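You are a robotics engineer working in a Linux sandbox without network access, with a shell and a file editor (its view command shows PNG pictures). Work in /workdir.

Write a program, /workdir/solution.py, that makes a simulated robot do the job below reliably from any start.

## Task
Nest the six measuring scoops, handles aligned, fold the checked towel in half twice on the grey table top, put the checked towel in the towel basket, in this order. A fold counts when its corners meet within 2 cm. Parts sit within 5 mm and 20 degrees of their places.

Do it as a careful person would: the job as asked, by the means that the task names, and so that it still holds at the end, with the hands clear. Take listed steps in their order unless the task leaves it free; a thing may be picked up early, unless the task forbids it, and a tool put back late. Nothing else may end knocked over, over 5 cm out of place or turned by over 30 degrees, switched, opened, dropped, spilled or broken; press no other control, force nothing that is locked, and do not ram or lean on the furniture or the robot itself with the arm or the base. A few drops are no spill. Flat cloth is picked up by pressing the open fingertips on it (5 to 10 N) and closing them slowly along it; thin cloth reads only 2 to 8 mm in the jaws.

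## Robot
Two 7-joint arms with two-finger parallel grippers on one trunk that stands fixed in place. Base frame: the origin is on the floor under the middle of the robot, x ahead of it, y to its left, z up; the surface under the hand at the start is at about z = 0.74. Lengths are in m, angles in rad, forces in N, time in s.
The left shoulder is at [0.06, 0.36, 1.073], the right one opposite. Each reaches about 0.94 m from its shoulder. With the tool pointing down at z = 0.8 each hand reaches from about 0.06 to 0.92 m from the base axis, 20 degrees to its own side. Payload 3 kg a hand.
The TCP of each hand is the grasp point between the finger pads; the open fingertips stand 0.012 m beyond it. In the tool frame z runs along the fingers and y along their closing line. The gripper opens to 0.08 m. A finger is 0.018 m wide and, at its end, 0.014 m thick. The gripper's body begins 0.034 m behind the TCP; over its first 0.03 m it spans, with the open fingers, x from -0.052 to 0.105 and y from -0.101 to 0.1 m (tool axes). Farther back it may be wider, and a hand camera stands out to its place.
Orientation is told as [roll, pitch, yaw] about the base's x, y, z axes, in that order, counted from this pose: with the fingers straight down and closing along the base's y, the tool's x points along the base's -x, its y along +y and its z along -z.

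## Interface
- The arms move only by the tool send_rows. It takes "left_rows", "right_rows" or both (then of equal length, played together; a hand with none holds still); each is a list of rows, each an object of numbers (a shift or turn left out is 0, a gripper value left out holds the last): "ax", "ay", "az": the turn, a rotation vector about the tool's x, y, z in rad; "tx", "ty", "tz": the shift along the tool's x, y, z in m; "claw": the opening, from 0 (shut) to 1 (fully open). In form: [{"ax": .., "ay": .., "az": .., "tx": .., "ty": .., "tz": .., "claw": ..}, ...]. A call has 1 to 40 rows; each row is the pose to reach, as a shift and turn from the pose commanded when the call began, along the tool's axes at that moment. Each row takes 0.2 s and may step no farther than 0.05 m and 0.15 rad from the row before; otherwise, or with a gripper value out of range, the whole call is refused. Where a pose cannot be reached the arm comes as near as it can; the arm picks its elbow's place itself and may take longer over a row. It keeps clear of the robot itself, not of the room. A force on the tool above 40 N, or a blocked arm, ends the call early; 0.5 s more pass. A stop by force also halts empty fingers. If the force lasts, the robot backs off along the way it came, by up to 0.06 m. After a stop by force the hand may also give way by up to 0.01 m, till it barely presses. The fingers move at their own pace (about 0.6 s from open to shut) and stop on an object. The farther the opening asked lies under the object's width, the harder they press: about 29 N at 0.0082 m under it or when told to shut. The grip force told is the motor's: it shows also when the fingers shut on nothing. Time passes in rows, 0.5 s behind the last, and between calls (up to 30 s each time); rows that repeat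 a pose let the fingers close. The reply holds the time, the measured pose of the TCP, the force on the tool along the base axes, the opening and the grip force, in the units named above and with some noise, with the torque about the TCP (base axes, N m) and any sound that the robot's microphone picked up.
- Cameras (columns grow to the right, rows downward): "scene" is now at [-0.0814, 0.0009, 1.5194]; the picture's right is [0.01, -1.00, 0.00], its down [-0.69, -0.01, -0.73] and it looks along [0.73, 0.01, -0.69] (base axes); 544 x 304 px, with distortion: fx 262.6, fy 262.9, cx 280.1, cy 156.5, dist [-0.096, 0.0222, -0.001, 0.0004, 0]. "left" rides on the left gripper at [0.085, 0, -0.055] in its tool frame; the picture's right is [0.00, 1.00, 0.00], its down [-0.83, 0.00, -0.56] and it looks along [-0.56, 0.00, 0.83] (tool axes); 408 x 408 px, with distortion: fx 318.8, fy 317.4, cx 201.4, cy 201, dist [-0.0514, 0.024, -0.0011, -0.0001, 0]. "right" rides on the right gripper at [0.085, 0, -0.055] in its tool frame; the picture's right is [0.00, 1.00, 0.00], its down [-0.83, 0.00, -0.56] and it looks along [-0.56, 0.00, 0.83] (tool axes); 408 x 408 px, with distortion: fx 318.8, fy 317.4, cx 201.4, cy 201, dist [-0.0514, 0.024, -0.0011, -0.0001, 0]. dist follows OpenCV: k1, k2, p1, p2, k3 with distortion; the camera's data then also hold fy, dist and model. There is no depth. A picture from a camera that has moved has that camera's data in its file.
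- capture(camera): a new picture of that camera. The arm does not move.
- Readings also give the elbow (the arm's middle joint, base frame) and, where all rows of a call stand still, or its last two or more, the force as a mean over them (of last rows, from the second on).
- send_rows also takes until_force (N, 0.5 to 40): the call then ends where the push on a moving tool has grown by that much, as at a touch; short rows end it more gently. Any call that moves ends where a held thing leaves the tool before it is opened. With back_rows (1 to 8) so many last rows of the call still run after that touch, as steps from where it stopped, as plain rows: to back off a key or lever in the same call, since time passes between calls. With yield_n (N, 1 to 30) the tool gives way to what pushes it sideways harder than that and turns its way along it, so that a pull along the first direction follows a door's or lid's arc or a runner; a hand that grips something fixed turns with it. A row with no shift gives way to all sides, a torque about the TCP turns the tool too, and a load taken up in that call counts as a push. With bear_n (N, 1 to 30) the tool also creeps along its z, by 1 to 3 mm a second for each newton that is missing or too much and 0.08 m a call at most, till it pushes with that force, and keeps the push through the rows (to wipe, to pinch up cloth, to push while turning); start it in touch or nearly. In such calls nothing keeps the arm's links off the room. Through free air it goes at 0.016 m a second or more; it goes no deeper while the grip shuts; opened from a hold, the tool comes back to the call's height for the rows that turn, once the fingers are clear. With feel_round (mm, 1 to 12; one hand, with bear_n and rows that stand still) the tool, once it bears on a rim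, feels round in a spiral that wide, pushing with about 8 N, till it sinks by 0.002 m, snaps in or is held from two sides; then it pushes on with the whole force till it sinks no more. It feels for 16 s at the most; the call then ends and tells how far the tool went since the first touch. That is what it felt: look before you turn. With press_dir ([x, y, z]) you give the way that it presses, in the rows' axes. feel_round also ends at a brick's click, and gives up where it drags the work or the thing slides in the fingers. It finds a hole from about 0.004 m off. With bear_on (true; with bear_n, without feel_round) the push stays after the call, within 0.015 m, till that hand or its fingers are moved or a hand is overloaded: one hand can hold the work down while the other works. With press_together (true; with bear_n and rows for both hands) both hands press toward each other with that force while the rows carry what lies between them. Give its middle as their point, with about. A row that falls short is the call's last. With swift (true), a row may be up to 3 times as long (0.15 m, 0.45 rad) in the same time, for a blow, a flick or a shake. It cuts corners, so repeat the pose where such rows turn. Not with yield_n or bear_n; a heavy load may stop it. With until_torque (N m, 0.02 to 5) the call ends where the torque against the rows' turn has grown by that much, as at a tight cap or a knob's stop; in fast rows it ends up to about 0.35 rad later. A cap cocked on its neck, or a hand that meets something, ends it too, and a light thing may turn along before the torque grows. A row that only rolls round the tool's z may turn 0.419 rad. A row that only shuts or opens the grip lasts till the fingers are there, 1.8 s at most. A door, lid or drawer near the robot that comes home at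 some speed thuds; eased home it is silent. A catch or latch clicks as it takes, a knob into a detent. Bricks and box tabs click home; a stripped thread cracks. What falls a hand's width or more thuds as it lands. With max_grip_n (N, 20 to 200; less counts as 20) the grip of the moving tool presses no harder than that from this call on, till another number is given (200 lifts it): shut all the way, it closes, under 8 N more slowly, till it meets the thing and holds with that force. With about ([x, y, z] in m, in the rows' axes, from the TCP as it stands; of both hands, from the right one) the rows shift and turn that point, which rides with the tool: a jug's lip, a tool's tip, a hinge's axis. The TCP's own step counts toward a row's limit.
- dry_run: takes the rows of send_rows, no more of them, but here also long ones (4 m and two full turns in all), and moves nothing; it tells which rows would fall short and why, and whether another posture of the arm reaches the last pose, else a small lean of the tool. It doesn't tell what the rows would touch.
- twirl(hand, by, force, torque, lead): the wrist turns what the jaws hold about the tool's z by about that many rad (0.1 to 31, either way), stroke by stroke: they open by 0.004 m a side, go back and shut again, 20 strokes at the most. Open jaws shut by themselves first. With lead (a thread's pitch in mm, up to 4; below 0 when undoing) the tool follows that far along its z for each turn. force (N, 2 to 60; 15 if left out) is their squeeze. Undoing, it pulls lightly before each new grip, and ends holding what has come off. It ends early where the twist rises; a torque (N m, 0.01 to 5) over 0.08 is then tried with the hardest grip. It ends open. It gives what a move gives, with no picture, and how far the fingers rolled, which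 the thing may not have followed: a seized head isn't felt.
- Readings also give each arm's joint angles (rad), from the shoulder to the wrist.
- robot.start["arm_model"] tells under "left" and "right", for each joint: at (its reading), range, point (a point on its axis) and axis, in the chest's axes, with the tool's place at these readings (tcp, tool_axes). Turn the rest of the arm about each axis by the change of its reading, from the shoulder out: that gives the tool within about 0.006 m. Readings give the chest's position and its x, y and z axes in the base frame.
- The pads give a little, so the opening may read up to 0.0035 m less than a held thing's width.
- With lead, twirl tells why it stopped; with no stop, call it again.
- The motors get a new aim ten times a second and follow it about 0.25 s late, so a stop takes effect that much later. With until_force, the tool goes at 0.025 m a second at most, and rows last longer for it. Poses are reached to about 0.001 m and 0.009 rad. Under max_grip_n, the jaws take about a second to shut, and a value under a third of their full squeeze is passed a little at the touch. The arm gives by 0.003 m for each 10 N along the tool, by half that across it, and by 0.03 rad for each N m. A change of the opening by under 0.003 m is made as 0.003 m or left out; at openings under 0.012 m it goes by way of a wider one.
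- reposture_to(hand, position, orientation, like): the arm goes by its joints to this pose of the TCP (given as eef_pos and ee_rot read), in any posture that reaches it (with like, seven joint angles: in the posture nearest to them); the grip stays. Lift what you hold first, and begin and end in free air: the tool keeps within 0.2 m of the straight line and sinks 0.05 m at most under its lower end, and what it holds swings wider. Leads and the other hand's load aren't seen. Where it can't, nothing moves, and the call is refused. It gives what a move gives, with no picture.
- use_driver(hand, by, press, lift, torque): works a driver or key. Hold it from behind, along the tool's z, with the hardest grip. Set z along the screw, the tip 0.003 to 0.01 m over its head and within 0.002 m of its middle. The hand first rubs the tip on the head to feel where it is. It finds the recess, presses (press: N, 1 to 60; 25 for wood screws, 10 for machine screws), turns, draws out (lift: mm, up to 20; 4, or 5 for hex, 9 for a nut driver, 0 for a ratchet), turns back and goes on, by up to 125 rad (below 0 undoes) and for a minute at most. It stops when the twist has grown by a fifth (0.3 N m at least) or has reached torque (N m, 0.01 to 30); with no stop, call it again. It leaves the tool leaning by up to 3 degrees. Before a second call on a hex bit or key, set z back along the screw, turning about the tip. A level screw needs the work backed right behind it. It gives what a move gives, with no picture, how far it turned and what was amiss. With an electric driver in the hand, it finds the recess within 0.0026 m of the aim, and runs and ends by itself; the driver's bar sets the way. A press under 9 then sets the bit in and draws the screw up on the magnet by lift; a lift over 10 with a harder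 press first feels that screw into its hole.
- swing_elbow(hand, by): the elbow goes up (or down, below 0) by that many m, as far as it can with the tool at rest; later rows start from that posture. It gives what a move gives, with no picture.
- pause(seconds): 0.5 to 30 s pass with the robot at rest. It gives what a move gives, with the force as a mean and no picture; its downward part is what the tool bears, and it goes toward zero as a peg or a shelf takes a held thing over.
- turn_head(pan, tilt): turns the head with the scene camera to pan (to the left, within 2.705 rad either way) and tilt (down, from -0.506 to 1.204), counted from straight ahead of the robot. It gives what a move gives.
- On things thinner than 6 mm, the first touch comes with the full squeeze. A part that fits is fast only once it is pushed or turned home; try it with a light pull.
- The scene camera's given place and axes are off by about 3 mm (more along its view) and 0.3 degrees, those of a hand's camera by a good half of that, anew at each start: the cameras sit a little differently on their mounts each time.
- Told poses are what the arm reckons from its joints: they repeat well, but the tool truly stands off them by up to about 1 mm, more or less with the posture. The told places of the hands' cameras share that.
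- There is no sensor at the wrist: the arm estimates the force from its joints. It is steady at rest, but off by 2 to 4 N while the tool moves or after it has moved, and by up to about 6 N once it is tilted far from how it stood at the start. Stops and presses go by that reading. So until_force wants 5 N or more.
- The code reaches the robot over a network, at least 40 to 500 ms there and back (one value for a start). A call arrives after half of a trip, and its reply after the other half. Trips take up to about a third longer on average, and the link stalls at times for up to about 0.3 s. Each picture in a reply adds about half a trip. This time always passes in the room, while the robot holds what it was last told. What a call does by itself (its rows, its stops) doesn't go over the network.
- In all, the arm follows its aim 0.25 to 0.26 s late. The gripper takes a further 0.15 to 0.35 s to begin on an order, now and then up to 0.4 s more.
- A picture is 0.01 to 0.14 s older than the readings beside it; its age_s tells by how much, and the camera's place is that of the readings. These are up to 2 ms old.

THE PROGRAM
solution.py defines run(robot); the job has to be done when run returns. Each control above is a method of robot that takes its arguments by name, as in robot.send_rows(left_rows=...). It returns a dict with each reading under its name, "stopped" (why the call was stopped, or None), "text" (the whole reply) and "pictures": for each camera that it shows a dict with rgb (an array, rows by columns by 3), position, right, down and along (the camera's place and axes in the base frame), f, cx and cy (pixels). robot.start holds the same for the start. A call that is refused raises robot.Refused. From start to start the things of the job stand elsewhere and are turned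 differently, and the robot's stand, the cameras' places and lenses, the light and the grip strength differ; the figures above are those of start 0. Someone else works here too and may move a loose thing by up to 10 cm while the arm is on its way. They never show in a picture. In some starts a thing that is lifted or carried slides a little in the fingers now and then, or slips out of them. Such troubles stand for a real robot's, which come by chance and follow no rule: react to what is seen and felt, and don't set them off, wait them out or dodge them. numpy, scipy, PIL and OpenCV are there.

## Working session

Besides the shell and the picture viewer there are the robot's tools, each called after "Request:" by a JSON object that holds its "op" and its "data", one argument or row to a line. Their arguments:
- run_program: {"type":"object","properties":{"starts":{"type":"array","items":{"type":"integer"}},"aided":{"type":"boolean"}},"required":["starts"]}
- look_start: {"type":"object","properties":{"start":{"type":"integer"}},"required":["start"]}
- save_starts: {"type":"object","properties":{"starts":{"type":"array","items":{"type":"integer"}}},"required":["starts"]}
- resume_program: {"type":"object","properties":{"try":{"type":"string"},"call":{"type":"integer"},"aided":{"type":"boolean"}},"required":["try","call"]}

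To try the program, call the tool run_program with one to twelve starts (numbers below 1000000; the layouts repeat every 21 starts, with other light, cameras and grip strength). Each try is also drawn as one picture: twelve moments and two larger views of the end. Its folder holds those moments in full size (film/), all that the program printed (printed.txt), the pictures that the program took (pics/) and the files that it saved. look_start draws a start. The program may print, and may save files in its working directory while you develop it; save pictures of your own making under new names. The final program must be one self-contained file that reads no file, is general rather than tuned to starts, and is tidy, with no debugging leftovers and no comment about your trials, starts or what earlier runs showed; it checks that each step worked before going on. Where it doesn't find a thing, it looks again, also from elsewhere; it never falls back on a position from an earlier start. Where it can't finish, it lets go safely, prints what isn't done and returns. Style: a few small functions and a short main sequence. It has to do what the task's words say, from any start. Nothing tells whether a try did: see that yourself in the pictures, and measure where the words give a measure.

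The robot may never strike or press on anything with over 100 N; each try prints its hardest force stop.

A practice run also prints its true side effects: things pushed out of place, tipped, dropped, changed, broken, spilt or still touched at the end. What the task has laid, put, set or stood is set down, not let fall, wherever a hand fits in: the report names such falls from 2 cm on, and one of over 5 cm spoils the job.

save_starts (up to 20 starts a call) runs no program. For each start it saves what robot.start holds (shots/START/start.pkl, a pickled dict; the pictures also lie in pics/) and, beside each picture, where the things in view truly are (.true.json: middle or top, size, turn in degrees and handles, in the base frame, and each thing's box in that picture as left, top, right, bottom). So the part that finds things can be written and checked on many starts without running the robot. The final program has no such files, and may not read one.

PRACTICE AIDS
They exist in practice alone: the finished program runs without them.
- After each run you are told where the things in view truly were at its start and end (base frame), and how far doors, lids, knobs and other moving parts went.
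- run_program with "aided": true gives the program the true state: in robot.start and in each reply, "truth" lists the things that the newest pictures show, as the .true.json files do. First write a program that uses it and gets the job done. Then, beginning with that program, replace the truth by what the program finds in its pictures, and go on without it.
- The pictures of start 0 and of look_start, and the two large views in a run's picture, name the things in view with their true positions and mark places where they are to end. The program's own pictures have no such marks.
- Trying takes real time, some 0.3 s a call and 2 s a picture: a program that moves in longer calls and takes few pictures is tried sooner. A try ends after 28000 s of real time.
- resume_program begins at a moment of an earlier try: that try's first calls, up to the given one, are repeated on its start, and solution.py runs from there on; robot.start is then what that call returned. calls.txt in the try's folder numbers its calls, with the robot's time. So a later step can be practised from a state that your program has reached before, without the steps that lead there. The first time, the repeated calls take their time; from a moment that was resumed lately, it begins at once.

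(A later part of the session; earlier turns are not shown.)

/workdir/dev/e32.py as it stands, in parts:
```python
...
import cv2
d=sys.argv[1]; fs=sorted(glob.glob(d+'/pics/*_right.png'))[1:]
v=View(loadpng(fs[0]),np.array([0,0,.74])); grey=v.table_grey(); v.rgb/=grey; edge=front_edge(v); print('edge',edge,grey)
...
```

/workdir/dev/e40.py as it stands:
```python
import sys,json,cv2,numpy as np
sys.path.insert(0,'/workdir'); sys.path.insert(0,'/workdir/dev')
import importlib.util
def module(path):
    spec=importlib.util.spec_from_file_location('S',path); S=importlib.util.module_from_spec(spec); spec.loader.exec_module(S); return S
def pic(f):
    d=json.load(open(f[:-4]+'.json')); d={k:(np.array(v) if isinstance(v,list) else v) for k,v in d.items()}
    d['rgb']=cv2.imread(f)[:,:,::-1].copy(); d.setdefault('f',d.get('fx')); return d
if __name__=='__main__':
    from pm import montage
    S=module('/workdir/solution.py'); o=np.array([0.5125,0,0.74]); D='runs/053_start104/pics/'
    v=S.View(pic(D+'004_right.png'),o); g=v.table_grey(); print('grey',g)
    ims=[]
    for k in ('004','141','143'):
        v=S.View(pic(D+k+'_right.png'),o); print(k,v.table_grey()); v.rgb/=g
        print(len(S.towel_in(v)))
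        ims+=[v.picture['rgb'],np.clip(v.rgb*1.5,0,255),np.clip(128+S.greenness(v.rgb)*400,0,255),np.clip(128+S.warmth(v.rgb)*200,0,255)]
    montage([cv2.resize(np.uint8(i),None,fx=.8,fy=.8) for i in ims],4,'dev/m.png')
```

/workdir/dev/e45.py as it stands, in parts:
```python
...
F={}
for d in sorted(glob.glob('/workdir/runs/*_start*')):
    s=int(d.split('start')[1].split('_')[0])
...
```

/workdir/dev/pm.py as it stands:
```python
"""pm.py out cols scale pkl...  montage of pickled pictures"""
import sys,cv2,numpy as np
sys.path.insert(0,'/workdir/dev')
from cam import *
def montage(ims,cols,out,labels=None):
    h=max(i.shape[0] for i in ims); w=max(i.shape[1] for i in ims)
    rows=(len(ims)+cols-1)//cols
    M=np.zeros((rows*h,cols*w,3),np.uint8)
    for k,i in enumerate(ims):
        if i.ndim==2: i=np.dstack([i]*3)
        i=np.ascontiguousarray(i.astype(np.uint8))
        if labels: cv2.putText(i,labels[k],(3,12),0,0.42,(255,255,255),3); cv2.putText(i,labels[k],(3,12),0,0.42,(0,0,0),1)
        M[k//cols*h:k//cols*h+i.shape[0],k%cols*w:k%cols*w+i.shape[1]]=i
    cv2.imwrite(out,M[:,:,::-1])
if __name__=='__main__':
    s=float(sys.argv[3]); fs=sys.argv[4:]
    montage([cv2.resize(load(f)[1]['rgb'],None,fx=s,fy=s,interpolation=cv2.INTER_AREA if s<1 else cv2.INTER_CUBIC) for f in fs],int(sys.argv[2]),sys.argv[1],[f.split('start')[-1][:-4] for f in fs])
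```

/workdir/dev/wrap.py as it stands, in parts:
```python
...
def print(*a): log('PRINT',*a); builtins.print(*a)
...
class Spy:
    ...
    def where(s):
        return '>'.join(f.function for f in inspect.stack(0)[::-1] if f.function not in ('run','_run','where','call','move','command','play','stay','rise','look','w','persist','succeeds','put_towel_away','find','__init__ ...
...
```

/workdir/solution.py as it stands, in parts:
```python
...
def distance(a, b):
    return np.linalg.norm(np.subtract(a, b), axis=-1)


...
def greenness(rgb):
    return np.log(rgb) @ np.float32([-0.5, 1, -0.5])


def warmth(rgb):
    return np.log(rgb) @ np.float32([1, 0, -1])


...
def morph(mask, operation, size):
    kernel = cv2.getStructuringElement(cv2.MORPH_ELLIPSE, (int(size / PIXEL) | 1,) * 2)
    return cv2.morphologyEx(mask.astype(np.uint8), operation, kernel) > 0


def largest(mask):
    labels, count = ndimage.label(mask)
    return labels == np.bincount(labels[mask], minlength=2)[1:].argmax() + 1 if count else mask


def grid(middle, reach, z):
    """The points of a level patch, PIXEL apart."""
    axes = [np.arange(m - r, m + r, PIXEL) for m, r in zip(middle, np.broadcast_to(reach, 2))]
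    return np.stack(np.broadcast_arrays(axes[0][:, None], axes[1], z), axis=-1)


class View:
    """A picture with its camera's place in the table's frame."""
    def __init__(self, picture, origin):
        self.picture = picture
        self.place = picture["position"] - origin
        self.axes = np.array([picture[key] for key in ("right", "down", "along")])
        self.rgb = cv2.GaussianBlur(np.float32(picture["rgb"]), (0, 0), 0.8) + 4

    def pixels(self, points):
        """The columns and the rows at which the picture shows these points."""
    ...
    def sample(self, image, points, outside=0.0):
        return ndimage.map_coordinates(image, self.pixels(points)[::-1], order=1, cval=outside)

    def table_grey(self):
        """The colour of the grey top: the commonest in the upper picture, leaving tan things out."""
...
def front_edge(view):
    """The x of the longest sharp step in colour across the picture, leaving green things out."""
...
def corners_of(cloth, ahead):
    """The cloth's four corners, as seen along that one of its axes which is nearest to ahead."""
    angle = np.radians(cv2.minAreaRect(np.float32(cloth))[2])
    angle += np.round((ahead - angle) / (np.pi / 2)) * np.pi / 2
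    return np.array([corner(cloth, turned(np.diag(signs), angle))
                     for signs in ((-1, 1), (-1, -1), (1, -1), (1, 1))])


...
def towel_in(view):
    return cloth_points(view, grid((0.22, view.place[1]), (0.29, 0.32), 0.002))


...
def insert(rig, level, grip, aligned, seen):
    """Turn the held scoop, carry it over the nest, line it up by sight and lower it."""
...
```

View /workdir/dev/m.png

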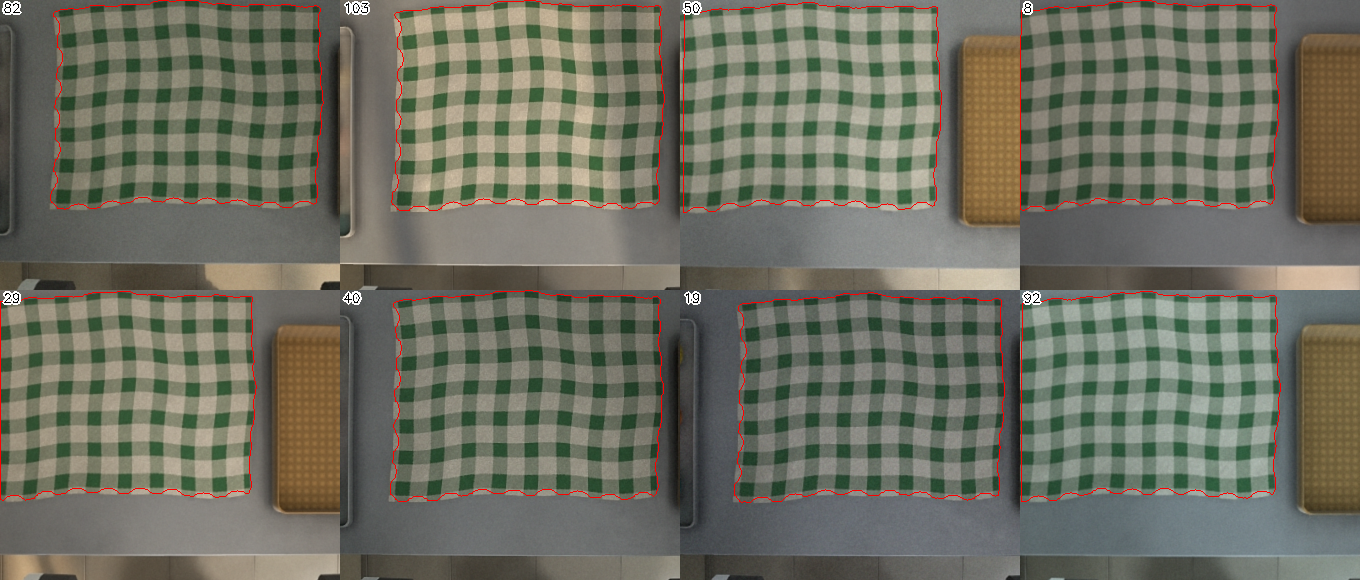

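```bash
cd /workdir && cat src/a_rig.py src/b_see.py src/c_act.py > solution.py && python3 dev/mock.py | tail -3; diff solution.py /tmp/solution_052.py; cp solution.py /tmp/solution_054.py; rm -rf /tmp/src_054; cp -r src /tmp/src_054
```

```text
ok 212 calls 447.49999999999994 s
258c258
<         """The colour of the grey top: the commonest in the upper picture, leaving tan things out."""
---
>         """The colour of the grey top, which is the commonest colour in the upper picture."""
260d259
<         rgb = rgb[warmth(rgb) < np.median(warmth(rgb)) + 0.2]
443c442
<             y = np.clip(y, -0.65, rig.pose("left")[1] - 0.26)
---
>             y = np.clip(y, -0.65, 0.15)
478,479c477,478
<         seen[pile[0]] = found if match > 0.43 else None
<         if seen[pile[0]] is not None:
---
>         seen[pile[0]] = found if match > 0.5 else None
>         if match > 0.5:
```

Request:
{"op": "run_program", "data": {
  "starts": [104,112,113,114,115,116,117,118,119,120,121,122]
}}

```text
start 104: the program ran to its end; ended at 427 s after 207 calls; force stops 0; side effects: none; picture: runs/054_start104/film.png
truly, at the start (base frame, m): orange measuring scoop middle [0.735, 0.381, 0.769], turned 90.0 degrees; yellow measuring scoop middle [0.835, 0.377, 0.769], turned 90.0 degrees; purple measuring scoop middle [0.785, 0.458, 0.769], turned -90.0 degrees; red measuring scoop middle [0.677, 0.462, 0.769], turned -90.0 degrees; blue measuring scoop middle [0.589, 0.473, 0.768], turned -90.0 degrees; checked towel middle [0.748, 0.018, 0.741], its own corners [[0.574, 0.228, 0.741], [0.6, -0.195, 0.741], [0.916, -0.186, 0.741], [0.89, 0.237, 0.742]], 100% lying open; grey table top top [0.78, 0.04, 0.74], turned -90.0 degrees; towel basket top [0.723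, -0.34, 0.744], turned -90.0 degrees; towel basket middle [0.723, -0.34, 0.76], turned -90.0 degrees; teal measuring scoop middle [0.625, 0.386, 0.769], turned 90.0 degrees; door lever middle [0.389, 0.722, 1.021], turned to -0.0 degrees (shut 0.0, open 40.0)
truly, at the end (base frame, m): orange measuring scoop middle [0.627, 0.386, 0.773], turned 89.0 degrees; yellow measuring scoop middle [0.626, 0.388, 0.777], turned 90.0 degrees; purple measuring scoop middle [0.625, 0.391, 0.781], turned 92.0 degrees; red measuring scoop middle [0.625, 0.392, 0.784], turned 89.0 degrees; blue measuring scoop middle [0.624, 0.392, 0.788], turned 91.0 degrees; checked towel middle [0.727, -0.335, 0.748], its own corners [[0.627, -0.26, 0.747], [0.628, -0.27, 0.748], [0.627, -0.263, 0.75], [0.63, -0.26, 0.745]], 26% lying open; grey table top top [0.78, 0.04, 0.74], turned -90.0 degrees; towel basket top [0.723, -0.34, 0.744], turned -90.0 degrees; teal measuring scoop middle [0.625, 0.386, 0.769], turned 90.0 degrees; draining tray middle [0.723, 0.415, 0.747], turned -90.0 degrees; door lever middle [0.389, 0.722, 1.021], turned to -0.0 degrees (shut 0.0, open 40.0); towel basket middle [0.723, -0.34, 0.76], turned -90.0 degrees
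truly, parts that move: door lever turns from 0 (shut) to 40 (open) degrees: -0 at the start, -0 to -0 on the way, -0 at the end

start 112: the program ran to its end; ended at 464 s after 207 calls; force stops 0; side effects: none; picture: runs/054_start112/film.png
truly, at the start (base frame, m): orange measuring scoop middle [0.735, 0.381, 0.769], turned 90.0 degrees; yellow measuring scoop middle [0.835, 0.377, 0.769], turned 90.0 degrees; purple measuring scoop middle [0.785, 0.458, 0.769], turned -90.0 degrees; red measuring scoop middle [0.677, 0.462, 0.769], turned -90.0 degrees; blue measuring scoop middle [0.589, 0.473, 0.768], turned -90.0 degrees; checked towel middle [0.706, 0.058, 0.741], its own corners [[0.524, 0.261, 0.741], [0.566, -0.16, 0.741], [0.881, -0.139, 0.741], [0.839, 0.282, 0.742]], 100% lying open; grey table top top [0.78, 0.04, 0.74], turned -90.0 degrees; towel basket top [0.723, -0.34, 0.744], turned -90.0 degrees; door lever middle [0.389, 0.722, 1.021], turned to -0.0 degrees (shut 0.0, open 40.0); teal measuring scoop middle [0.625, 0.386, 0.769], turned 90.0 degrees; draining tray middle [0.723, 0.415, 0.747], turned -90.0 degrees
truly, at the end (base frame, m): orange measuring scoop middle [0.625, 0.387, 0.773], turned 89.0 degrees; yellow measuring scoop middle [0.626, 0.389, 0.777], turned 89.0 degrees; purple measuring scoop middle [0.625, 0.389, 0.781], turned 90.0 degrees; red measuring scoop middle [0.625, 0.39, 0.784], turned 90.0 degrees; blue measuring scoop middle [0.625, 0.391, 0.788], turned 90.0 degrees; checked towel middle [0.723, -0.338, 0.748], its own corners [[0.624, -0.262, 0.747], [0.628, -0.274, 0.748], [0.627, -0.265, 0.75], [0.625, -0.257, 0.745]], 27% lying open; grey table top top [0.78, 0.04,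 0.74], turned -90.0 degrees; towel basket top [0.723, -0.34, 0.744], turned -90.0 degrees; teal measuring scoop middle [0.625, 0.386, 0.769], turned 90.0 degrees; draining tray middle [0.723, 0.415, 0.747], turned -90.0 degrees; door lever middle [0.389, 0.722, 1.021], turned to -0.0 degrees (shut 0.0, open 40.0); towel basket middle [0.723, -0.34, 0.76], turned -90.0 degrees
truly, parts that move: door lever turns from 0 (shut) to 40 (open) degrees: -0 at the start, -0 to -0 on the way, -0 at the end

start 113: the program ran to its end; ended at 420 s after 207 calls; force stops 0; side effects: none; picture: runs/054_start113/film.png
truly, at the start (base frame, m): orange measuring scoop middle [0.735, 0.381, 0.769], turned 90.0 degrees; yellow measuring scoop middle [0.835, 0.376, 0.769], turned 90.0 degrees; purple measuring scoop middle [0.785, 0.458, 0.769], turned -90.0 degrees; red measuring scoop middle [0.677, 0.462, 0.769], turned -90.0 degrees; blue measuring scoop middle [0.589, 0.473, 0.768], turned -90.0 degrees; checked towel middle [0.767, 0.025, 0.741], its own corners [[0.6, 0.241, 0.741], [0.611, -0.182, 0.741], [0.927, -0.185, 0.741], [0.917, 0.239, 0.742]], 100% lying open; grey table top top [0.781, 0.04, 0.74], turned -90.0 degrees; towel basket top [0.723, -0.34, 0.744], turned -90.0 degrees; teal measuring scoop middle [0.625, 0.385, 0.769], turned 90.0 degrees; door lever middle [0.389, 0.722, 1.021], turned to -0.0 degrees (shut 0.0, open 40.0); draining tray middle [0.723, 0.415, 0.747], turned -90.0 degrees
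truly, at the end (base frame, m): orange measuring scoop middle [0.625, 0.386, 0.773], turned 90.0 degrees; yellow measuring scoop middle [0.625, 0.388, 0.777], turned 90.0 degrees; purple measuring scoop middle [0.626, 0.389, 0.781], turned 90.0 degrees; red measuring scoop middle [0.625, 0.391, 0.784], turned 91.0 degrees; blue measuring scoop middle [0.625, 0.391, 0.788], turned 91.0 degrees; checked towel middle [0.73, -0.33, 0.749], its own corners [[0.625, -0.261, 0.747], [0.63, -0.271, 0.748], [0.625, -0.266, 0.75], [0.629, -0.264, 0.745]], 26% lying open; grey table top top [0.781, 0.04, 0.74], turned -90.0 degrees; towel basket top [0.723, -0.34, 0.744], turned -90.0 degrees; teal measuring scoop middle [0.625, 0.385, 0.769], turned 90.0 degrees; draining tray middle [0.723, 0.415, 0.747], turned -90.0 degrees; door lever middle [0.389, 0.722, 1.021], turned to -0.0 degrees (shut 0.0, open 40.0); towel basket middle [0.723, -0.34, 0.76], turned -90.0 degrees
truly, parts that move: door lever turns from 0 (shut) to 40 (open) degrees: -0 at the start, -0 to -0 on the way, -0 at the end

start 114: the program ran to its end; ended at 445 s after 207 calls; force stops 0; side effects: none; picture: runs/054_start114/film.png
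truly, at the start (base frame, m): orange measuring scoop middle [0.735, 0.331, 0.769], turned 90.0 degrees; yellow measuring scoop middle [0.835, 0.326, 0.769], turned 90.0 degrees; purple measuring scoop middle [0.785, 0.408, 0.769], turned -90.0 degrees; red measuring scoop middle [0.677, 0.412, 0.769], turned -90.0 degrees; blue measuring scoop middle [0.589, 0.423, 0.768], turned -90.0 degrees; checked towel middle [0.691, 0.009, 0.741], its own corners [[0.515, 0.217, 0.741], [0.544, -0.205, 0.741], [0.86, -0.193, 0.741], [0.831, 0.229, 0.742]], 100% lying open; grey table top top [0.78, -0.01, 0.74], turned -90.0 degrees; towel basket top [0.723, -0.39, 0.744], turned -90.0 degrees; door lever middle [0.389, 0.672, 1.021], turned to -0.0 degrees (shut 0.0, open 40.0); teal measuring scoop middle [0.625, 0.335, 0.769], turned 90.0 degrees; draining tray middle [0.723, 0.365, 0.747], turned -90.0 degrees; door middle [0.1, 0.672, 0.999], turned to 0.0 degrees (shut 0.0, open 100.0); towel basket middle [0.723, -0.39, 0.76], turned -90.0 degrees
truly, at the end (base frame, m): orange measuring scoop middle [0.626, 0.339, 0.773], turned 88.0 degrees; yellow measuring scoop middle [0.624, 0.339, 0.777], turned 89.0 degrees; purple measuring scoop middle [0.625, 0.339, 0.781], turned 90.0 degrees; red measuring scoop middle [0.625, 0.341, 0.784], turned 90.0 degrees; blue measuring scoop middle [0.625, 0.341, 0.788], turned 91.0 degrees; checked towel middle [0.727, -0.385, 0.749], its own corners [[0.62, -0.318, 0.746], [0.634, -0.313, 0.748], [0.627, -0.313, 0.75], [0.63, -0.315, 0.745]], 26% lying open; grey table top top [0.78, -0.01, 0.74], turned -90.0 degrees; towel basket top [0.723, -0.39, 0.744], turned -90.0 degrees; teal measuring scoop middle [0.625, 0.335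, 0.769], turned 90.0 degrees; draining tray middle [0.723, 0.365, 0.747], turned -90.0 degrees; door lever middle [0.389, 0.672, 1.021], turned to -0.0 degrees (shut 0.0, open 40.0); towel basket middle [0.723, -0.39, 0.76], turned -90.0 degrees
truly, parts that move: door lever turns from 0 (shut) to 40 (open) degrees: -0 at the start, -0 to -0 on the way, -0 at the end; door turns from 0 (shut) to 100 (open) degrees: 0 at the start, 0 to 0 on the way, 0 at the end

start 115: the program ran to its end; ended at 438 s after 207 calls; force stops 0; side effects: none; picture: runs/054_start115/film.png
truly, at the start (base frame, m): orange measuring scoop middle [0.735, 0.231, 0.769], turned 90.0 degrees; yellow measuring scoop middle [0.835, 0.227, 0.769], turned 90.0 degrees; purple measuring scoop middle [0.785, 0.308, 0.769], turned -90.0 degrees; red measuring scoop middle [0.677, 0.312, 0.769], turned -90.0 degrees; blue measuring scoop middle [0.589, 0.323, 0.768], turned -90.0 degrees; checked towel middle [0.696, -0.115, 0.741], its own corners [[0.52, 0.094, 0.741], [0.549, -0.329, 0.741], [0.865, -0.317, 0.741], [0.836, 0.105, 0.742]], 100% lying open; grey table top top [0.78, -0.11, 0.74], turned -90.0 degrees; towel basket top [0.723, -0.49, 0.744], turned -90.0 degrees; door lever middle [0.389, 0.572, 1.021], turned to -0.0 degrees (shut 0.0, open 40.0); teal measuring scoop middle [0.625, 0.236, 0.769], turned 90.0 degrees; draining tray middle [0.723, 0.265, 0.747], turned -90.0 degrees; towel basket middle [0.723, -0.49, 0.76], turned -90.0 degrees
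truly, at the end (base frame, m): orange measuring scoop middle [0.624, 0.237, 0.773], turned 92.0 degrees; yellow measuring scoop middle [0.624, 0.237, 0.777], turned 90.0 degrees; purple measuring scoop middle [0.626, 0.239, 0.781], turned 90.0 degrees; red measuring scoop middle [0.625, 0.241, 0.784], turned 90.0 degrees; blue measuring scoop middle [0.625, 0.242, 0.788], turned 91.0 degrees; checked towel middle [0.724, -0.483, 0.748], its own corners [[0.618, -0.414, 0.746], [0.626, -0.418, 0.748], [0.623, -0.411, 0.749], [0.623, -0.41, 0.745]], 27% lying open; grey table top top [0.78, -0.11, 0.74], turned -90.0 degrees; towel basket top [0.723, -0.49, 0.744], turned -90.0 degrees; teal measuring scoop middle [0.625, 0.236, 0.769], turned 90.0 degrees; draining tray middle [0.723, 0.265, 0.747], turned -90.0 degrees; door lever middle [0.389, 0.572, 1.021], turned to -0.0 degrees (shut 0.0, open 40.0); towel basket middle [0.723, -0.49, 0.76], turned -90.0 degrees
truly, parts that move: door lever turns from 0 (shut) to 40 (open) degrees: -0 at the start, -0 to -0 on the way, -0 at the end

start 116: the program ran to its end; ended at 393 s after 207 calls; force stops 0; side effects: none; picture: runs/054_start116/film.png
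truly, at the start (base frame, m): orange measuring scoop middle [0.735, 0.231, 0.769], turned 90.0 degrees; yellow measuring scoop middle [0.835, 0.227, 0.769], turned 90.0 degrees; purple measuring scoop middle [0.785, 0.308, 0.769], turned -90.0 degrees; red measuring scoop middle [0.677, 0.312, 0.769], turned -90.0 degrees; blue measuring scoop middle [0.589, 0.323, 0.768], turned -90.0 degrees; checked towel middle [0.709, -0.113, 0.741], its own corners [[0.544, 0.104, 0.741], [0.551, -0.319, 0.741], [0.868, -0.324, 0.741], [0.86, 0.1, 0.742]], 100% lying open; grey table top top [0.78, -0.11, 0.74], turned -90.0 degrees; towel basket top [0.723, -0.49, 0.744], turned -90.0 degrees; door lever middle [0.389, 0.572, 1.021], turned to -0.0 degrees (shut 0.0, open 40.0); teal measuring scoop middle [0.625, 0.236, 0.769], turned 90.0 degrees; draining tray middle [0.723, 0.265, 0.747], turned -90.0 degrees
truly, at the end (base frame, m): orange measuring scoop middle [0.625, 0.237, 0.773], turned 89.0 degrees; yellow measuring scoop middle [0.628, 0.238, 0.777], turned 87.0 degrees; purple measuring scoop middle [0.624, 0.24, 0.781], turned 93.0 degrees; red measuring scoop middle [0.625, 0.241, 0.784], turned 90.0 degrees; blue measuring scoop middle [0.624, 0.241, 0.788], turned 91.0 degrees; checked towel middle [0.726, -0.49, 0.749], its own corners [[0.622, -0.418, 0.746], [0.628, -0.421, 0.748], [0.625, -0.415, 0.75], [0.628, -0.415, 0.745]], 26% lying open; grey table top top [0.78, -0.11, 0.74], turned -90.0 degrees; towel basket top [0.723, -0.49, 0.744], turned -90.0 degrees; teal measuring scoop middle [0.625, 0.236, 0.769], turned 90.0 degrees; draining tray middle [0.723, 0.265, 0.747], turned -90.0 degrees; door lever middle [0.389, 0.572, 1.021], turned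 to -0.0 degrees (shut 0.0, open 40.0); towel basket middle [0.723, -0.49, 0.76], turned -90.0 degrees
truly, parts that move: door lever turns from 0 (shut) to 40 (open) degrees: -0 at the start, -0 to -0 on the way, -0 at the end

start 117: the program ran to its end; ended at 264 s after 153 calls; force stops 0; side effects: none; picture: runs/054_start117/film.png
truly, at the start (base frame, m): orange measuring scoop middle [0.735, 0.231, 0.769], turned 90.0 degrees; yellow measuring scoop middle [0.835, 0.227, 0.769], turned 90.0 degrees; purple measuring scoop middle [0.785, 0.308, 0.769], turned -90.0 degrees; red measuring scoop middle [0.677, 0.312, 0.769], turned -90.0 degrees; blue measuring scoop middle [0.589, 0.323, 0.768], turned -90.0 degrees; checked towel middle [0.718, -0.133, 0.741], its own corners [[0.541, 0.075, 0.741], [0.572, -0.347, 0.741], [0.888, -0.334, 0.741], [0.857, 0.088, 0.742]], 100% lying open; grey table top top [0.78, -0.11, 0.74], turned -90.0 degrees; towel basket top [0.723, -0.49, 0.744], turned -90.0 degrees; teal measuring scoop middle [0.625, 0.236, 0.769], turned 90.0 degrees; door lever middle [0.389, 0.572, 1.021], turned to -0.0 degrees (shut 0.0, open 40.0); draining tray middle [0.723, 0.265, 0.747], turned -90.0 degrees
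truly, at the end (base frame, m): orange measuring scoop middle [0.625, 0.236, 0.773], turned 89.0 degrees; yellow measuring scoop middle [0.625, 0.238, 0.777], turned 89.0 degrees; purple measuring scoop middle [0.624, 0.239, 0.781], turned 92.0 degrees; red measuring scoop middle [0.629, 0.242, 0.784], turned 86.0 degrees; blue measuring scoop middle [0.625, 0.241, 0.788], turned 91.0 degrees; checked towel middle [0.636, -0.129, 0.742], its own corners [[0.699, 0.091, 0.742], [0.715, -0.33, 0.743], [0.723, -0.337, 0.741], [0.699, 0.086, 0.741]], 53% lying open; grey table top top [0.78, -0.11, 0.74], turned -90.0 degrees; towel basket top [0.723, -0.49, 0.744], turned -90.0 degrees; teal measuring scoop middle [0.625, 0.236, 0.769], turned 90.0 degrees; draining tray middle [0.723, 0.265, 0.747], turned -90.0 degrees; door lever middle [0.389, 0.572, 1.021], turned to -0.0 degrees (shut 0.0, open 40.0)
truly, parts that move: door lever turns from 0 (shut) to 40 (open) degrees: -0 at the start, -0 to -0 on the way, -0 at the end
Trying to fold the towel once: it does not lie open.
Trying to fold the towel once: it does not lie open.
Trying to fold the towel once: it does not lie open.
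Not done: fold the towel twice, put the towel in its basket (could not fold the towel once).

start 118: the program ran to its end; ended at 429 s after 205 calls; force stops 0; side effects: none; picture: runs/054_start118/film.png
truly, at the start (base frame, m): orange measuring scoop middle [0.735, 0.281, 0.769], turned 90.0 degrees; yellow measuring scoop middle [0.835, 0.277, 0.769], turned 90.0 degrees; purple measuring scoop middle [0.785, 0.358, 0.769], turned -90.0 degrees; red measuring scoop middle [0.677, 0.362, 0.769], turned -90.0 degrees; blue measuring scoop middle [0.589, 0.373, 0.768], turned -90.0 degrees; checked towel middle [0.713, -0.083, 0.741], its own corners [[0.537, 0.126, 0.741], [0.566, -0.297, 0.741], [0.882, -0.285, 0.741], [0.853, 0.137, 0.742]], 100% lying open; grey table top top [0.78, -0.06, 0.74], turned -90.0 degrees; towel basket top [0.723, -0.44, 0.744], turned -90.0 degrees; teal measuring scoop middle [0.625, 0.286, 0.769], turned 90.0 degrees; door lever middle [0.389, 0.622, 1.021], turned to -0.0 degrees (shut 0.0, open 40.0); draining tray middle [0.723, 0.315, 0.747], turned -90.0 degrees
truly, at the end (base frame, m): orange measuring scoop middle [0.627, 0.287, 0.773], turned 89.0 degrees; yellow measuring scoop middle [0.625, 0.289, 0.777], turned 90.0 degrees; purple measuring scoop middle [0.626, 0.289, 0.781], turned 90.0 degrees; red measuring scoop middle [0.626, 0.29, 0.784], turned 90.0 degrees; blue measuring scoop middle [0.624, 0.292, 0.788], turned 91.0 degrees; checked towel middle [0.728, -0.431, 0.748], its own corners [[0.626, -0.357, 0.747], [0.628, -0.369, 0.748], [0.626, -0.363, 0.75], [0.63, -0.357, 0.745]], 26% lying open; grey table top top [0.78, -0.06, 0.74], turned -90.0 degrees; towel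 basket top [0.723, -0.44, 0.744], turned -90.0 degrees; teal measuring scoop middle [0.625, 0.286, 0.769], turned 90.0 degrees; draining tray middle [0.723, 0.315, 0.747], turned -90.0 degrees; door lever middle [0.389, 0.622, 1.021], turned to -0.0 degrees (shut 0.0, open 40.0); towel basket middle [0.723, -0.44, 0.76], turned -90.0 degrees
truly, parts that move: door lever turns from 0 (shut) to 40 (open) degrees: -0 at the start, -0 to -0 on the way, -0 at the end

start 119: the program ran to its end; ended at 393 s after 205 calls; force stops 0; side effects: none; picture: runs/054_start119/film.png
truly, at the start (base frame, m): orange measuring scoop middle [0.735, 0.281, 0.769], turned 90.0 degrees; yellow measuring scoop middle [0.835, 0.276, 0.769], turned 90.0 degrees; purple measuring scoop middle [0.785, 0.358, 0.769], turned -90.0 degrees; red measuring scoop middle [0.677, 0.362, 0.769], turned -90.0 degrees; blue measuring scoop middle [0.589, 0.373, 0.768], turned -90.0 degrees; checked towel middle [0.716, -0.063, 0.741], its own corners [[0.54, 0.145, 0.741], [0.57, -0.277, 0.741], [0.886, -0.265, 0.741], [0.856, 0.157, 0.742]], 100% lying open; grey table top top [0.78, -0.06, 0.74], turned -90.0 degrees; towel basket top [0.723, -0.44, 0.744], turned -90.0 degrees; teal measuring scoop middle [0.625, 0.285, 0.769], turned 90.0 degrees; draining tray middle [0.723, 0.315, 0.747], turned -90.0 degrees; door lever middle [0.389, 0.622, 1.021], turned to -0.0 degrees (shut 0.0, open 40.0); towel basket middle [0.723, -0.44, 0.76], turned -90.0 degrees
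truly, at the end (base frame, m): orange measuring scoop middle [0.626, 0.286, 0.773], turned 88.0 degrees; yellow measuring scoop middle [0.625, 0.288, 0.777], turned 89.0 degrees; purple measuring scoop middle [0.624, 0.29, 0.781], turned 93.0 degrees; red measuring scoop middle [0.625, 0.29, 0.784], turned 90.0 degrees; blue measuring scoop middle [0.625, 0.291, 0.788], turned 91.0 degrees; checked towel middle [0.726, -0.438, 0.749], its own corners [[0.619, -0.37, 0.746], [0.632, -0.368, 0.748], [0.626, -0.363, 0.75], [0.626, -0.367, 0.745]], 27% lying open; grey table top top [0.78, -0.06, 0.74], turned -90.0 degrees; towel basket top [0.723, -0.44, 0.744], turned -90.0 degrees; teal measuring scoop middle [0.625, 0.285, 0.769], turned 90.0 degrees; draining tray middle [0.723, 0.315, 0.747], turned -90.0 degrees; door lever middle [0.389, 0.622, 1.021], turned to -0.0 degrees (shut 0.0, open 40.0); towel basket middle [0.723, -0.44, 0.76], turned -90.0 degrees
truly, parts that move: door lever turns from 0 (shut) to 40 (open) degrees: -0 at the start, -0 to -0 on the way, -0 at the end

start 120: the program ran to its end; ended at 390 s after 205 calls; force stops 0; side effects: none; picture: runs/054_start120/film.png
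truly, at the start (base frame, m): orange measuring scoop middle [0.735, 0.281, 0.769], turned 90.0 degrees; yellow measuring scoop middle [0.835, 0.276, 0.769], turned 90.0 degrees; purple measuring scoop middle [0.785, 0.358, 0.769], turned -90.0 degrees; red measuring scoop middle [0.677, 0.362, 0.769], turned -90.0 degrees; blue measuring scoop middle [0.589, 0.373, 0.768], turned -90.0 degrees; checked towel middle [0.733, -0.043, 0.741], its own corners [[0.551, 0.16, 0.741], [0.592, -0.261, 0.741], [0.908, -0.241, 0.741], [0.867, 0.181, 0.742]], 100% lying open; grey table top top [0.78, -0.06, 0.74], turned -90.0 degrees; towel basket top [0.723, -0.44, 0.744], turned -90.0 degrees; teal measuring scoop middle [0.625, 0.285, 0.769], turned 90.0 degrees; draining tray middle [0.723, 0.315, 0.747], turned -90.0 degrees; door lever middle [0.389, 0.622, 1.021], turned to -0.0 degrees (shut 0.0, open 40.0)
truly, at the end (base frame, m): orange measuring scoop middle [0.626, 0.286, 0.773], turned 89.0 degrees; yellow measuring scoop middle [0.626, 0.288, 0.777], turned 88.0 degrees; purple measuring scoop middle [0.625, 0.288, 0.781], turned 91.0 degrees; red measuring scoop middle [0.623, 0.292, 0.784], turned 97.0 degrees; blue measuring scoop middle [0.624, 0.294, 0.788], turned 91.0 degrees; checked towel middle [0.725, -0.437, 0.748], its own corners [[0.621, -0.366, 0.746], [0.63, -0.369, 0.748], [0.627, -0.362, 0.75], [0.625, -0.361, 0.745]], 27% lying open; grey table top top [0.78, -0.06, 0.74], turned -90.0 degrees; towel basket top [0.723, -0.44, 0.744], turned -90.0 degrees; teal measuring scoop middle [0.625, 0.285, 0.769], turned 90.0 degrees; draining tray middle [0.723, 0.315, 0.747], turned -90.0 degrees; door lever middle [0.389, 0.622, 1.021],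 turned to -0.0 degrees (shut 0.0, open 40.0); towel basket middle [0.723, -0.44, 0.76], turned -90.0 degrees
truly, parts that move: door lever turns from 0 (shut) to 40 (open) degrees: -0 at the start, -0 to -0 on the way, -0 at the end

start 121: the program ran to its end; ended at 401 s after 205 calls; force stops 0; side effects: none; picture: runs/054_start121/film.png
truly, at the start (base frame, m): orange measuring scoop middle [0.735, 0.281, 0.769], turned 90.0 degrees; yellow measuring scoop middle [0.835, 0.277, 0.769], turned 90.0 degrees; purple measuring scoop middle [0.785, 0.358, 0.769], turned -90.0 degrees; red measuring scoop middle [0.677, 0.362, 0.769], turned -90.0 degrees; blue measuring scoop middle [0.589, 0.373, 0.768], turned -90.0 degrees; checked towel middle [0.732, -0.063, 0.741], its own corners [[0.587, 0.168, 0.741], [0.557, -0.254, 0.741], [0.871, -0.287, 0.741], [0.902, 0.135, 0.742]], 100% lying open; grey table top top [0.78, -0.06, 0.74], turned -90.0 degrees; towel basket top [0.723, -0.44, 0.744], turned -90.0 degrees; teal measuring scoop middle [0.625, 0.286, 0.769], turned 90.0 degrees; draining tray middle [0.723, 0.315, 0.747], turned -90.0 degrees; door lever middle [0.389, 0.622, 1.021], turned to -0.0 degrees (shut 0.0, open 40.0)
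truly, at the end (base frame, m): orange measuring scoop middle [0.625, 0.288, 0.773], turned 89.0 degrees; yellow measuring scoop middle [0.626, 0.289, 0.777], turned 89.0 degrees; purple measuring scoop middle [0.624, 0.292, 0.781], turned 94.0 degrees; blue measuring scoop middle [0.624, 0.291, 0.788], turned 91.0 degrees; checked towel middle [0.726, -0.443, 0.748], its own corners [[0.628, -0.368, 0.746], [0.628, -0.375, 0.748], [0.627, -0.364, 0.75], [0.631, -0.364, 0.745]], 27% lying open; grey table top top [0.78, -0.06, 0.74], turned -90.0 degrees; towel basket top [0.723, -0.44, 0.744], turned -90.0 degrees; teal measuring scoop middle [0.625, 0.286, 0.769], turned 90.0 degrees; draining tray middle [0.723, 0.315, 0.747], turned -90.0 degrees; door lever middle [0.389, 0.622, 1.021], turned to -0.0 degrees (shut 0.0, open 40.0); towel basket middle [0.723, -0.44, 0.76], turned -90.0 degrees
truly, parts that move: door lever turns from 0 (shut) to 40 (open) degrees: -0 at the start, -0 to -0 on the way, -0 at the end

start 122: the program ran to its end; ended at 538 s after 229 calls; force stops 0; side effects: none; picture: runs/054_start122/film.png
truly, at the start (base frame, m): orange measuring scoop middle [0.735, 0.381, 0.769], turned 90.0 degrees; yellow measuring scoop middle [0.835, 0.377, 0.769], turned 90.0 degrees; purple measuring scoop middle [0.785, 0.458, 0.769], turned -90.0 degrees; red measuring scoop middle [0.677, 0.462, 0.769], turned -90.0 degrees; blue measuring scoop middle [0.589, 0.473, 0.768], turned -90.0 degrees; checked towel middle [0.774, 0.058, 0.741], its own corners [[0.601, 0.269, 0.741], [0.624, -0.153, 0.741], [0.94, -0.147, 0.741], [0.917, 0.276, 0.742]], 100% lying open; grey table top top [0.78, 0.04, 0.74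], turned -90.0 degrees; towel basket top [0.723, -0.34, 0.744], turned -90.0 degrees; door lever middle [0.389, 0.722, 1.021], turned to -0.0 degrees (shut 0.0, open 40.0); teal measuring scoop middle [0.625, 0.386, 0.769], turned 90.0 degrees; draining tray middle [0.723, 0.415, 0.747], turned -90.0 degrees
truly, at the end (base frame, m): orange measuring scoop middle [0.626, 0.387, 0.773], turned 89.0 degrees; yellow measuring scoop middle [0.626, 0.389, 0.777], turned 90.0 degrees; purple measuring scoop middle [0.625, 0.389, 0.781], turned 91.0 degrees; red measuring scoop middle [0.623, 0.392, 0.784], turned 93.0 degrees; blue measuring scoop middle [0.624, 0.392, 0.788], turned 91.0 degrees; checked towel middle [0.726, -0.336, 0.749], its own corners [[0.623, -0.263, 0.746], [0.631, -0.266, 0.748], [0.627, -0.262, 0.749], [0.629, -0.26, 0.745]], 26% lying open; grey table top top [0.78, 0.04, 0.74], turned -90.0 degrees; towel basket top [0.723, -0.34, 0.744], turned -90.0 degrees; teal measuring scoop middle [0.625, 0.385, 0.769], turned 90.0 degrees; draining tray middle [0.723, 0.415, 0.747], turned -90.0 degrees; door lever middle [0.389, 0.722, 1.021], turned to -0.0 degrees (shut 0.0, open 40.0); towel basket middle [0.723, -0.34, 0.76], turned -90.0 degrees
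truly, parts that move: door lever turns from 0 (shut) to 40 (open) degrees: -0 at the start, -0 to -0 on the way, -0 at the end
Trying to nest the red scoop: it is not in the jaws.
```

```bash
cd /workdir && ls runs/054_start117/pics | grep right.png | tr '\n' ' '; cat > dev/e46.py <<'E'
import sys,glob
sys.path.insert(0,'/workdir/dev')
from e40 import *
from pm import montage
from scipy import ndimage
np.set_printoptions(precision=3,suppress=True,linewidth=150)
S=module('/workdir/solution.py'); D=sys.argv[1]+'/pics/'
fs=sorted(glob.glob(D+'*_right.png')); v=S.View(pic(fs[1]),np.array([0,0,.74])); g=v.table_grey(); v.rgb/=g; o=np.array([S.front_edge(v),0,.74]); print(g,o)
ims=[]
for k in sys.argv[2:]:
    v=S.View(pic(D+k+'_right.png'),o); v.rgb/=g
    cl=S.towel_in(v); c=S.corners_of(cl,0.0); print(k,c.ravel(),S.distance(c,np.roll(c,1,0)))
    im=v.picture['rgb'].copy()
    u,w=v.pixels(np.c_[cl,np.full(len(cl),.002)]); mk=np.zeros(im.shape[:2],np.uint8); mk[np.clip(np.int32(w+.5),0,407),np.clip(np.int32(u+.5),0,407)]=1
    cs,_=cv2.findContours(mk,cv2.RETR_EXTERNAL,cv2.CHAIN_APPROX_NONE); cv2.drawContours(im,cs,-1,(255,0,0),1)
    ims+=[im,np.clip(64+S.greenness(v.rgb)*1000,0,255),np.clip(128+S.warmth(v.rgb)*200,0,255)]
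montage(ims,3,'dev/m.png')
E
python3 dev/e46.py runs/054_start117 $(ls runs/054_start117/pics | grep right.png | tail -2 | cut -c1-3)
```

```text
000_right.png 004_right.png 140_right.png 142_right.png 144_right.png 154_right.png 158_right.png 168_right.png 178_right.png 180_right.png 182_right.png 184_right.png [1.121 1.    0.889] [0.514 0.    0.74 ]
182 [ 0.056  0.075  0.069 -0.343  0.209 -0.337  0.185  0.089] [0.13  0.418 0.14  0.426]
184 [ 0.056  0.075  0.057 -0.345  0.209 -0.336  0.185  0.089] [0.13  0.42  0.153 0.426]
```

View /workdir/dev/m.png

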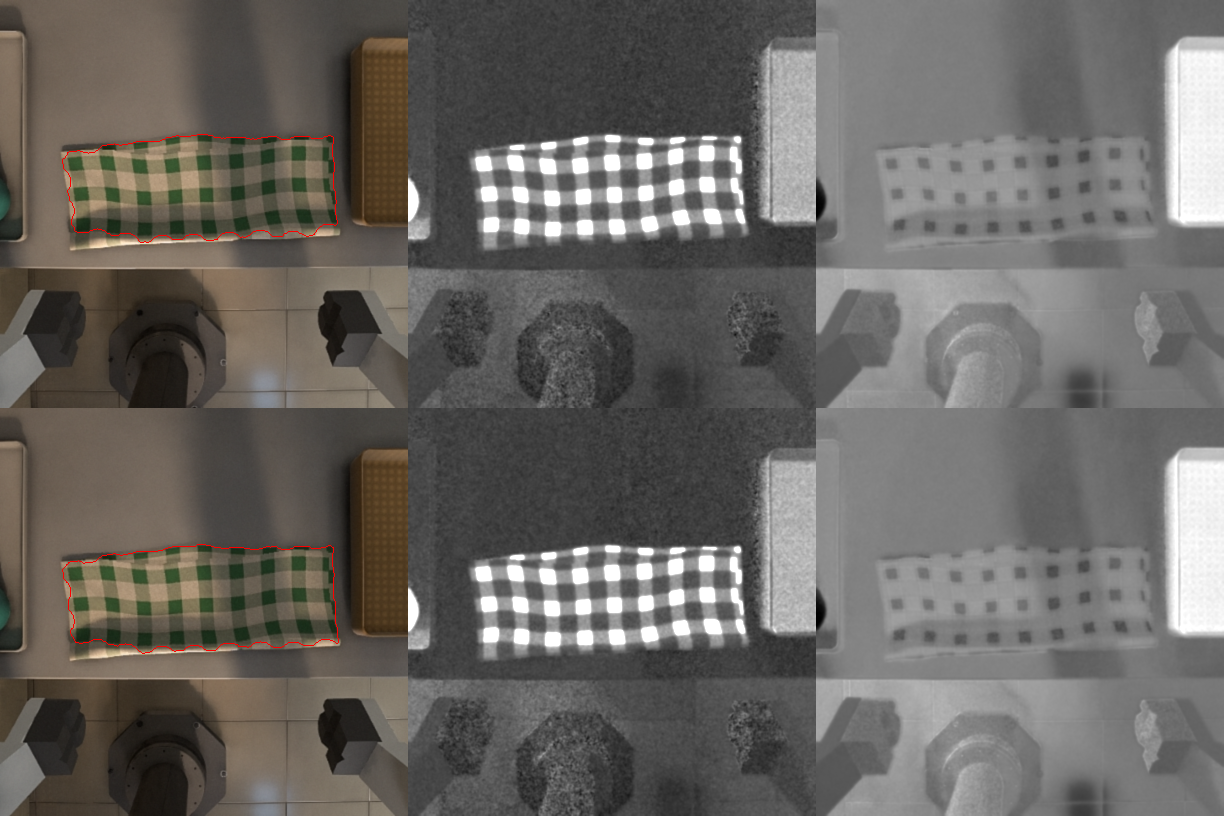

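```bash
cd /workdir && for r in $(ls runs | sed 's/_start.*//' | uniq | tail -26); do echo -n "$r:$(ls runs/${r}_start*/v*find_flat.pkl 2>/dev/null | wc -l)/$(ls runs/${r}_start*/v*see_corner.pkl 2>/dev/null | wc -l)/$(ls runs/${r}_start*/pics/*.png 2>/dev/null | wc -l) "; done; echo; ls runs/051_start23 | tr '\n' ' '; cat runs/051_start23/log.txt | cut -c1-230; df -h . | tail -1
```

```text
029:0/60/522 030:0/0/194 031:0/0/300 032:0/0/265 033:0/71/356 034:0/72/359 035:0/70/332 036:0/72/491 037:0/0/0 038:0/72/493 039:0/74/528 040:0/0/0 041:0/60/512 042:0/0/6 043:0/0/405 044:0/0/548 045:0/0/246 046:0/0/135 047:0/0/507 048:0/0/191 049:0/12/89 050:0/72/282 051:0/72/282 052:0/0/517 053:0/0/504 054:0/0/499 
arm.txt calls.txt film film.png log.txt pics printed.txt solution.py v01_r_survey.pkl v02_l_nest_scoops.pkl v03_r_survey.pkl v04_r_survey.pkl v05_r_survey.pkl v06_r_survey.pkl v07_l_see_corner.pkl v08_r_see_corner.pkl v09_l_see_corner.pkl v10_r_see_corner.pkl v11_r_survey.pkl v12_r_survey.pkl v13_r_survey.pkl v14_r_see_corner.pkl v15_r_see_corner.pkl v16_r_survey.pkl v17_r_survey.pkl v18_r_survey.pkl v19_r_survey.pkl v20_r_survey.pkl v21_r_survey.pkl edge 0.5148000000000001
  NESTED fan 5 [(110, -5, 0, 0), (210, -12, 0, 0), (160, 123, -1, -180), (52, 128, -1, -180), (-36, 140, -1, -180)]
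DONE nest_scoops call 6 t=11  w 0.08 0.08
  flat 4 t=19 towel_in [[105, 94], [115, -325], [428, -329], [423, 91]] [318, 419, 313, 420] true [[104, 95, 1], [114, -328, 1], [430, -331, 1], [420, 92, 2]] top 0.743
  flat 5 t=22 basket_in [[74, -365], [73, -609], [347, -610], [348, -365]] [274, 244, 274, 245] 
  flat 6 t=52 towel_in [[-13, 111], [-11, -308], [301, -318], [302, 102]] [315, 420, 312, 420] true [[-15, 112, -7], [-14, -311, -2], [302, -320, 1], [300, 103, 2]] top 0.742
  corner 7 left [-17, 108] expected [-13, 111] [[-15, 112, -7], [-14, -311, -2], [302, -320, 1], [300, 103, 2]]
  corner 8 right [-15, -310] expected [-11, -308] [[-15, 112, -7], [-14, -311, -2], [302, -320, 1], [300, 103, 2]]
  widths [0.0019, 0.0019]
DONE grip_flap call 30 t=73  w 0.0019 0.0019
  widths [0.0019, 0.0019]
  widths [0.0019, 0.0019]
  corner 9 left [185, 96] expected [193, 99] [[110, 97, 83], [114, -316, 81], [202, -324, 1], [184, 99, 2]]
  corner 10 right [198, -323] expected [193, -321] [[110, 97, 83], [114, -316, 81], [202, -324, 1], [184, 99, 2]]
  widths [0.0019, 0.0019]
DONE fold_first call 38 t=88  w 0.048 0.0484
  flat 11 t=101 towel_in [[56, -337], [209, -326], [190, 95], [35, 79]] [416, 153, 422, 156] true [[190, 95, 3], [202, -324, 3], [210, -328, 1], [182, 94, 1]] top 0.757
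  flat 12 t=118 towel_in [[19, 36], [26, -117], [427, -102], [425, 51]] [406, 153, 401, 153] true [[450, -105, 3], [32, -113, 3], [28, -120, 1], [448, -96, 1]] top 0.757
  flat 13 t=131 towel_in [[-18, 35], [-15, -118], [408, -116], [399, 41]] [417, 153, 423, 157] true [[410, -118, 3], [-10, -113, 2], [-14, -120, -2], [409, -109, 1]] top 0.757
  corner 14 right [-16, -123] expected [-15, -118] [[410, -118, 3], [-10, -113, 2], [-14, -120, -2], [409, -109, 1]]
  widths [0.0028, 0.0025]
DONE grip_flap call 61 t=148  w 0.0028 0.0025
  widths [0.0028, 0.0025]
  widths [0.0028, 0.0025]
  corner 15 right [199, -127] expected [206, -121] [[200, -128, 3], [129, -111, 102], [129, -118, 104], [200, -119, 1]]
  widths [0.0028, 0.0025]
DONE fold_second call 68 t=164  w 0.048 0.0477
  flat 16 t=175 towel_in [[-10, -130], [206, -123], [215, 32], [-2, 38]] [168, 216, 155, 217] true [[200, -128, 3], [202, -119, 4], [205, -124, 6], [200, -119, 1]] top 0.769
  flat 17 t=194 towel_in [[214, 31], [11, -35], [46, -186], [252, -134]] [169, 213, 155, 213] true [[15, -35, 3], [17, -44, 4], [14, -39, 6], [18, -45, 1]] top 0.767
  flat 18 t=207 towel_in [[169, 25], [-32, -41], [1, -193], [208, -139]] [168, 211, 156, 214] true [[-27, -41, -5], [-26, -50, -2], [-29, -45, -1], [-24, -51, -6]] top 0.767
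  flat 19 t=210 basket_in [[73, -365], [74, -609], [346, -610], [348, -366]] [275, 244, 272, 244] 
  widths [0.0047]
DONE grip_flap call 92 t=226  w 0.048 0.0043
  widths [0.0043]
  widths [0.0043]
DONE lay_in_basket call 98 t=248  w 0.048 0.0443
  flat 20 t=253 basket_in [[74, -365], [73, -609], [346, -609], [348, -365]] [274, 244, 273, 244] 
  flat 21 t=254 towel_in [[112, -409], [121, -570], [330, -556], [320, -386]] [209, 161, 210, 170] true [[113, -411, 7], [116, -422, 8], [115, -417, 10], [114, -414, 5]] top 0.77
/dev/vda        252G  8.2G   73G  11% /
```

```bash
cd /workdir && cat > dev/e47.py <<'E'
"""compare cloth detectors on all stored towel surveys"""
import sys,glob,json,pickle,cv2,numpy as np
sys.path.insert(0,'/workdir/dev')
from e40 import *
from scipy import ndimage
cv2.setNumThreads(1)
S=module('/workdir/solution.py'); morph=S.morph
def make(ref):
    def cloth_points(view, points):
        green, warm, light = (view.sample(image, points) for image in (S.greenness(view.rgb), S.warmth(view.rgb), view.rgb[..., 1]))
        green = np.where((warm > -0.35) & (warm < 0.42), green, 0)
        checks = morph(green > 0.2, cv2.MORPH_OPEN, 0.005)
        green *= np.minimum(1, light / (ref(light) + 1))
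        stripes = morph(ndimage.uniform_filter(green, 3) > 0.058, cv2.MORPH_OPEN, 0.005)
        stripes = ndimage.binary_propagation(checks, mask=stripes & morph(checks, cv2.MORPH_DILATE, 0.062))
        return points[S.largest(morph(stripes, cv2.MORPH_CLOSE, 0.045))][:, :2]
    return cloth_points
V={'max':make(lambda l:0.65*ndimage.maximum_filter(l,65)),'none':make(lambda l:0*l),
   'mean':make(lambda l:0.85*ndimage.uniform_filter(l,65))}
def runs():
    F={}
    for d in sorted(glob.glob('/workdir/runs/*_start*')):
        if int(d.split('/')[-1][:3])<33: continue
        fs=sorted(glob.glob(d+'/pics/*_right.png'))
        if len(fs)>8: F[int(d.split('start')[1].split('_')[0])]=d
    return [F[k] for k in sorted(F)]
def frame(d):
    fs=sorted(glob.glob(d+'/pics/*_right.png')); v=S.View(pic(fs[1]),np.array([0,0,.74])); g=v.table_grey(); v.rgb/=g
    return g,np.array([S.front_edge(v),0,.74]),fs[2:]
def one(d):
    g,o,fs=frame(d); out=[]
    for f in fs:
        p=pic(f)
        if p['position'][2]<1.2: continue
        v=S.View(p,o); v.rgb/=g; pts=S.grid((0.22, v.place[1]), (0.29, 0.32), 0.002); r={}
        for k,fn in V.items():
            cl=fn(v,pts)
            if len(cl)<12000 or np.abs(cl[:,1]-v.place[1]).max()>0.275: break
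            r[k]=S.corners_of(cl,0.2)
        else: out.append((f,r))
    return out
if __name__=='__main__':
    from multiprocessing import Pool
    R=[x for o in Pool(2).map(one,runs(),1) for x in o]; pickle.dump(R,open('/tmp/e47.pkl','wb')); print(len(R))
    for a,b in (('max','none'),('max','mean'),('mean','none')):
        d=np.array([S.distance(r[a],r[b]).max() for f,r in R])*1000
        print(a,b,'>2:',(d>2).sum(),'>4:',(d>4).sum(),'>8:',(d>8).sum(),[(R[i][0].split('start')[1].replace('/pics','')[:-10],round(d[i])) for i in np.argsort(-d)[:14]])
E
time python3 dev/e47.py
```

```text
895
max none >2: 95 >4: 9 >8: 6 [('117/182', 25), ('117/184', 25), ('117/180', 25), ('117/178', 24), ('7/154', 22), ('86/247', 20), ('112/215', 5), ('3/164', 4), ('7/131', 4), ('4/166', 4), ('7/200', 4), ('35/235', 3), ('102/222', 3), ('23/072', 3)]
max mean >2: 51 >4: 8 >8: 6 [('117/182', 25), ('117/184', 25), ('117/180', 25), ('117/178', 24), ('7/154', 22), ('86/247', 20), ('3/164', 4), ('7/131', 4), ('23/072', 3), ('103/179', 3), ('86/245', 3), ('86/193', 3), ('107/194', 3), ('96/215', 3)]
mean none >2: 4 >4: 1 >8: 0 [('112/215', 5), ('84/191', 2), ('76/188', 2), ('92/212', 2), ('35/235', 2), ('98/212', 2), ('102/222', 2), ('82/242', 2), ('97/215', 1), ('44/206', 1), ('26/194', 1), ('15/210', 1), ('111/224', 1), ('4/166', 1)]
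real	3m35.475s
user	6m18.759s
sys	0m42.947s
```

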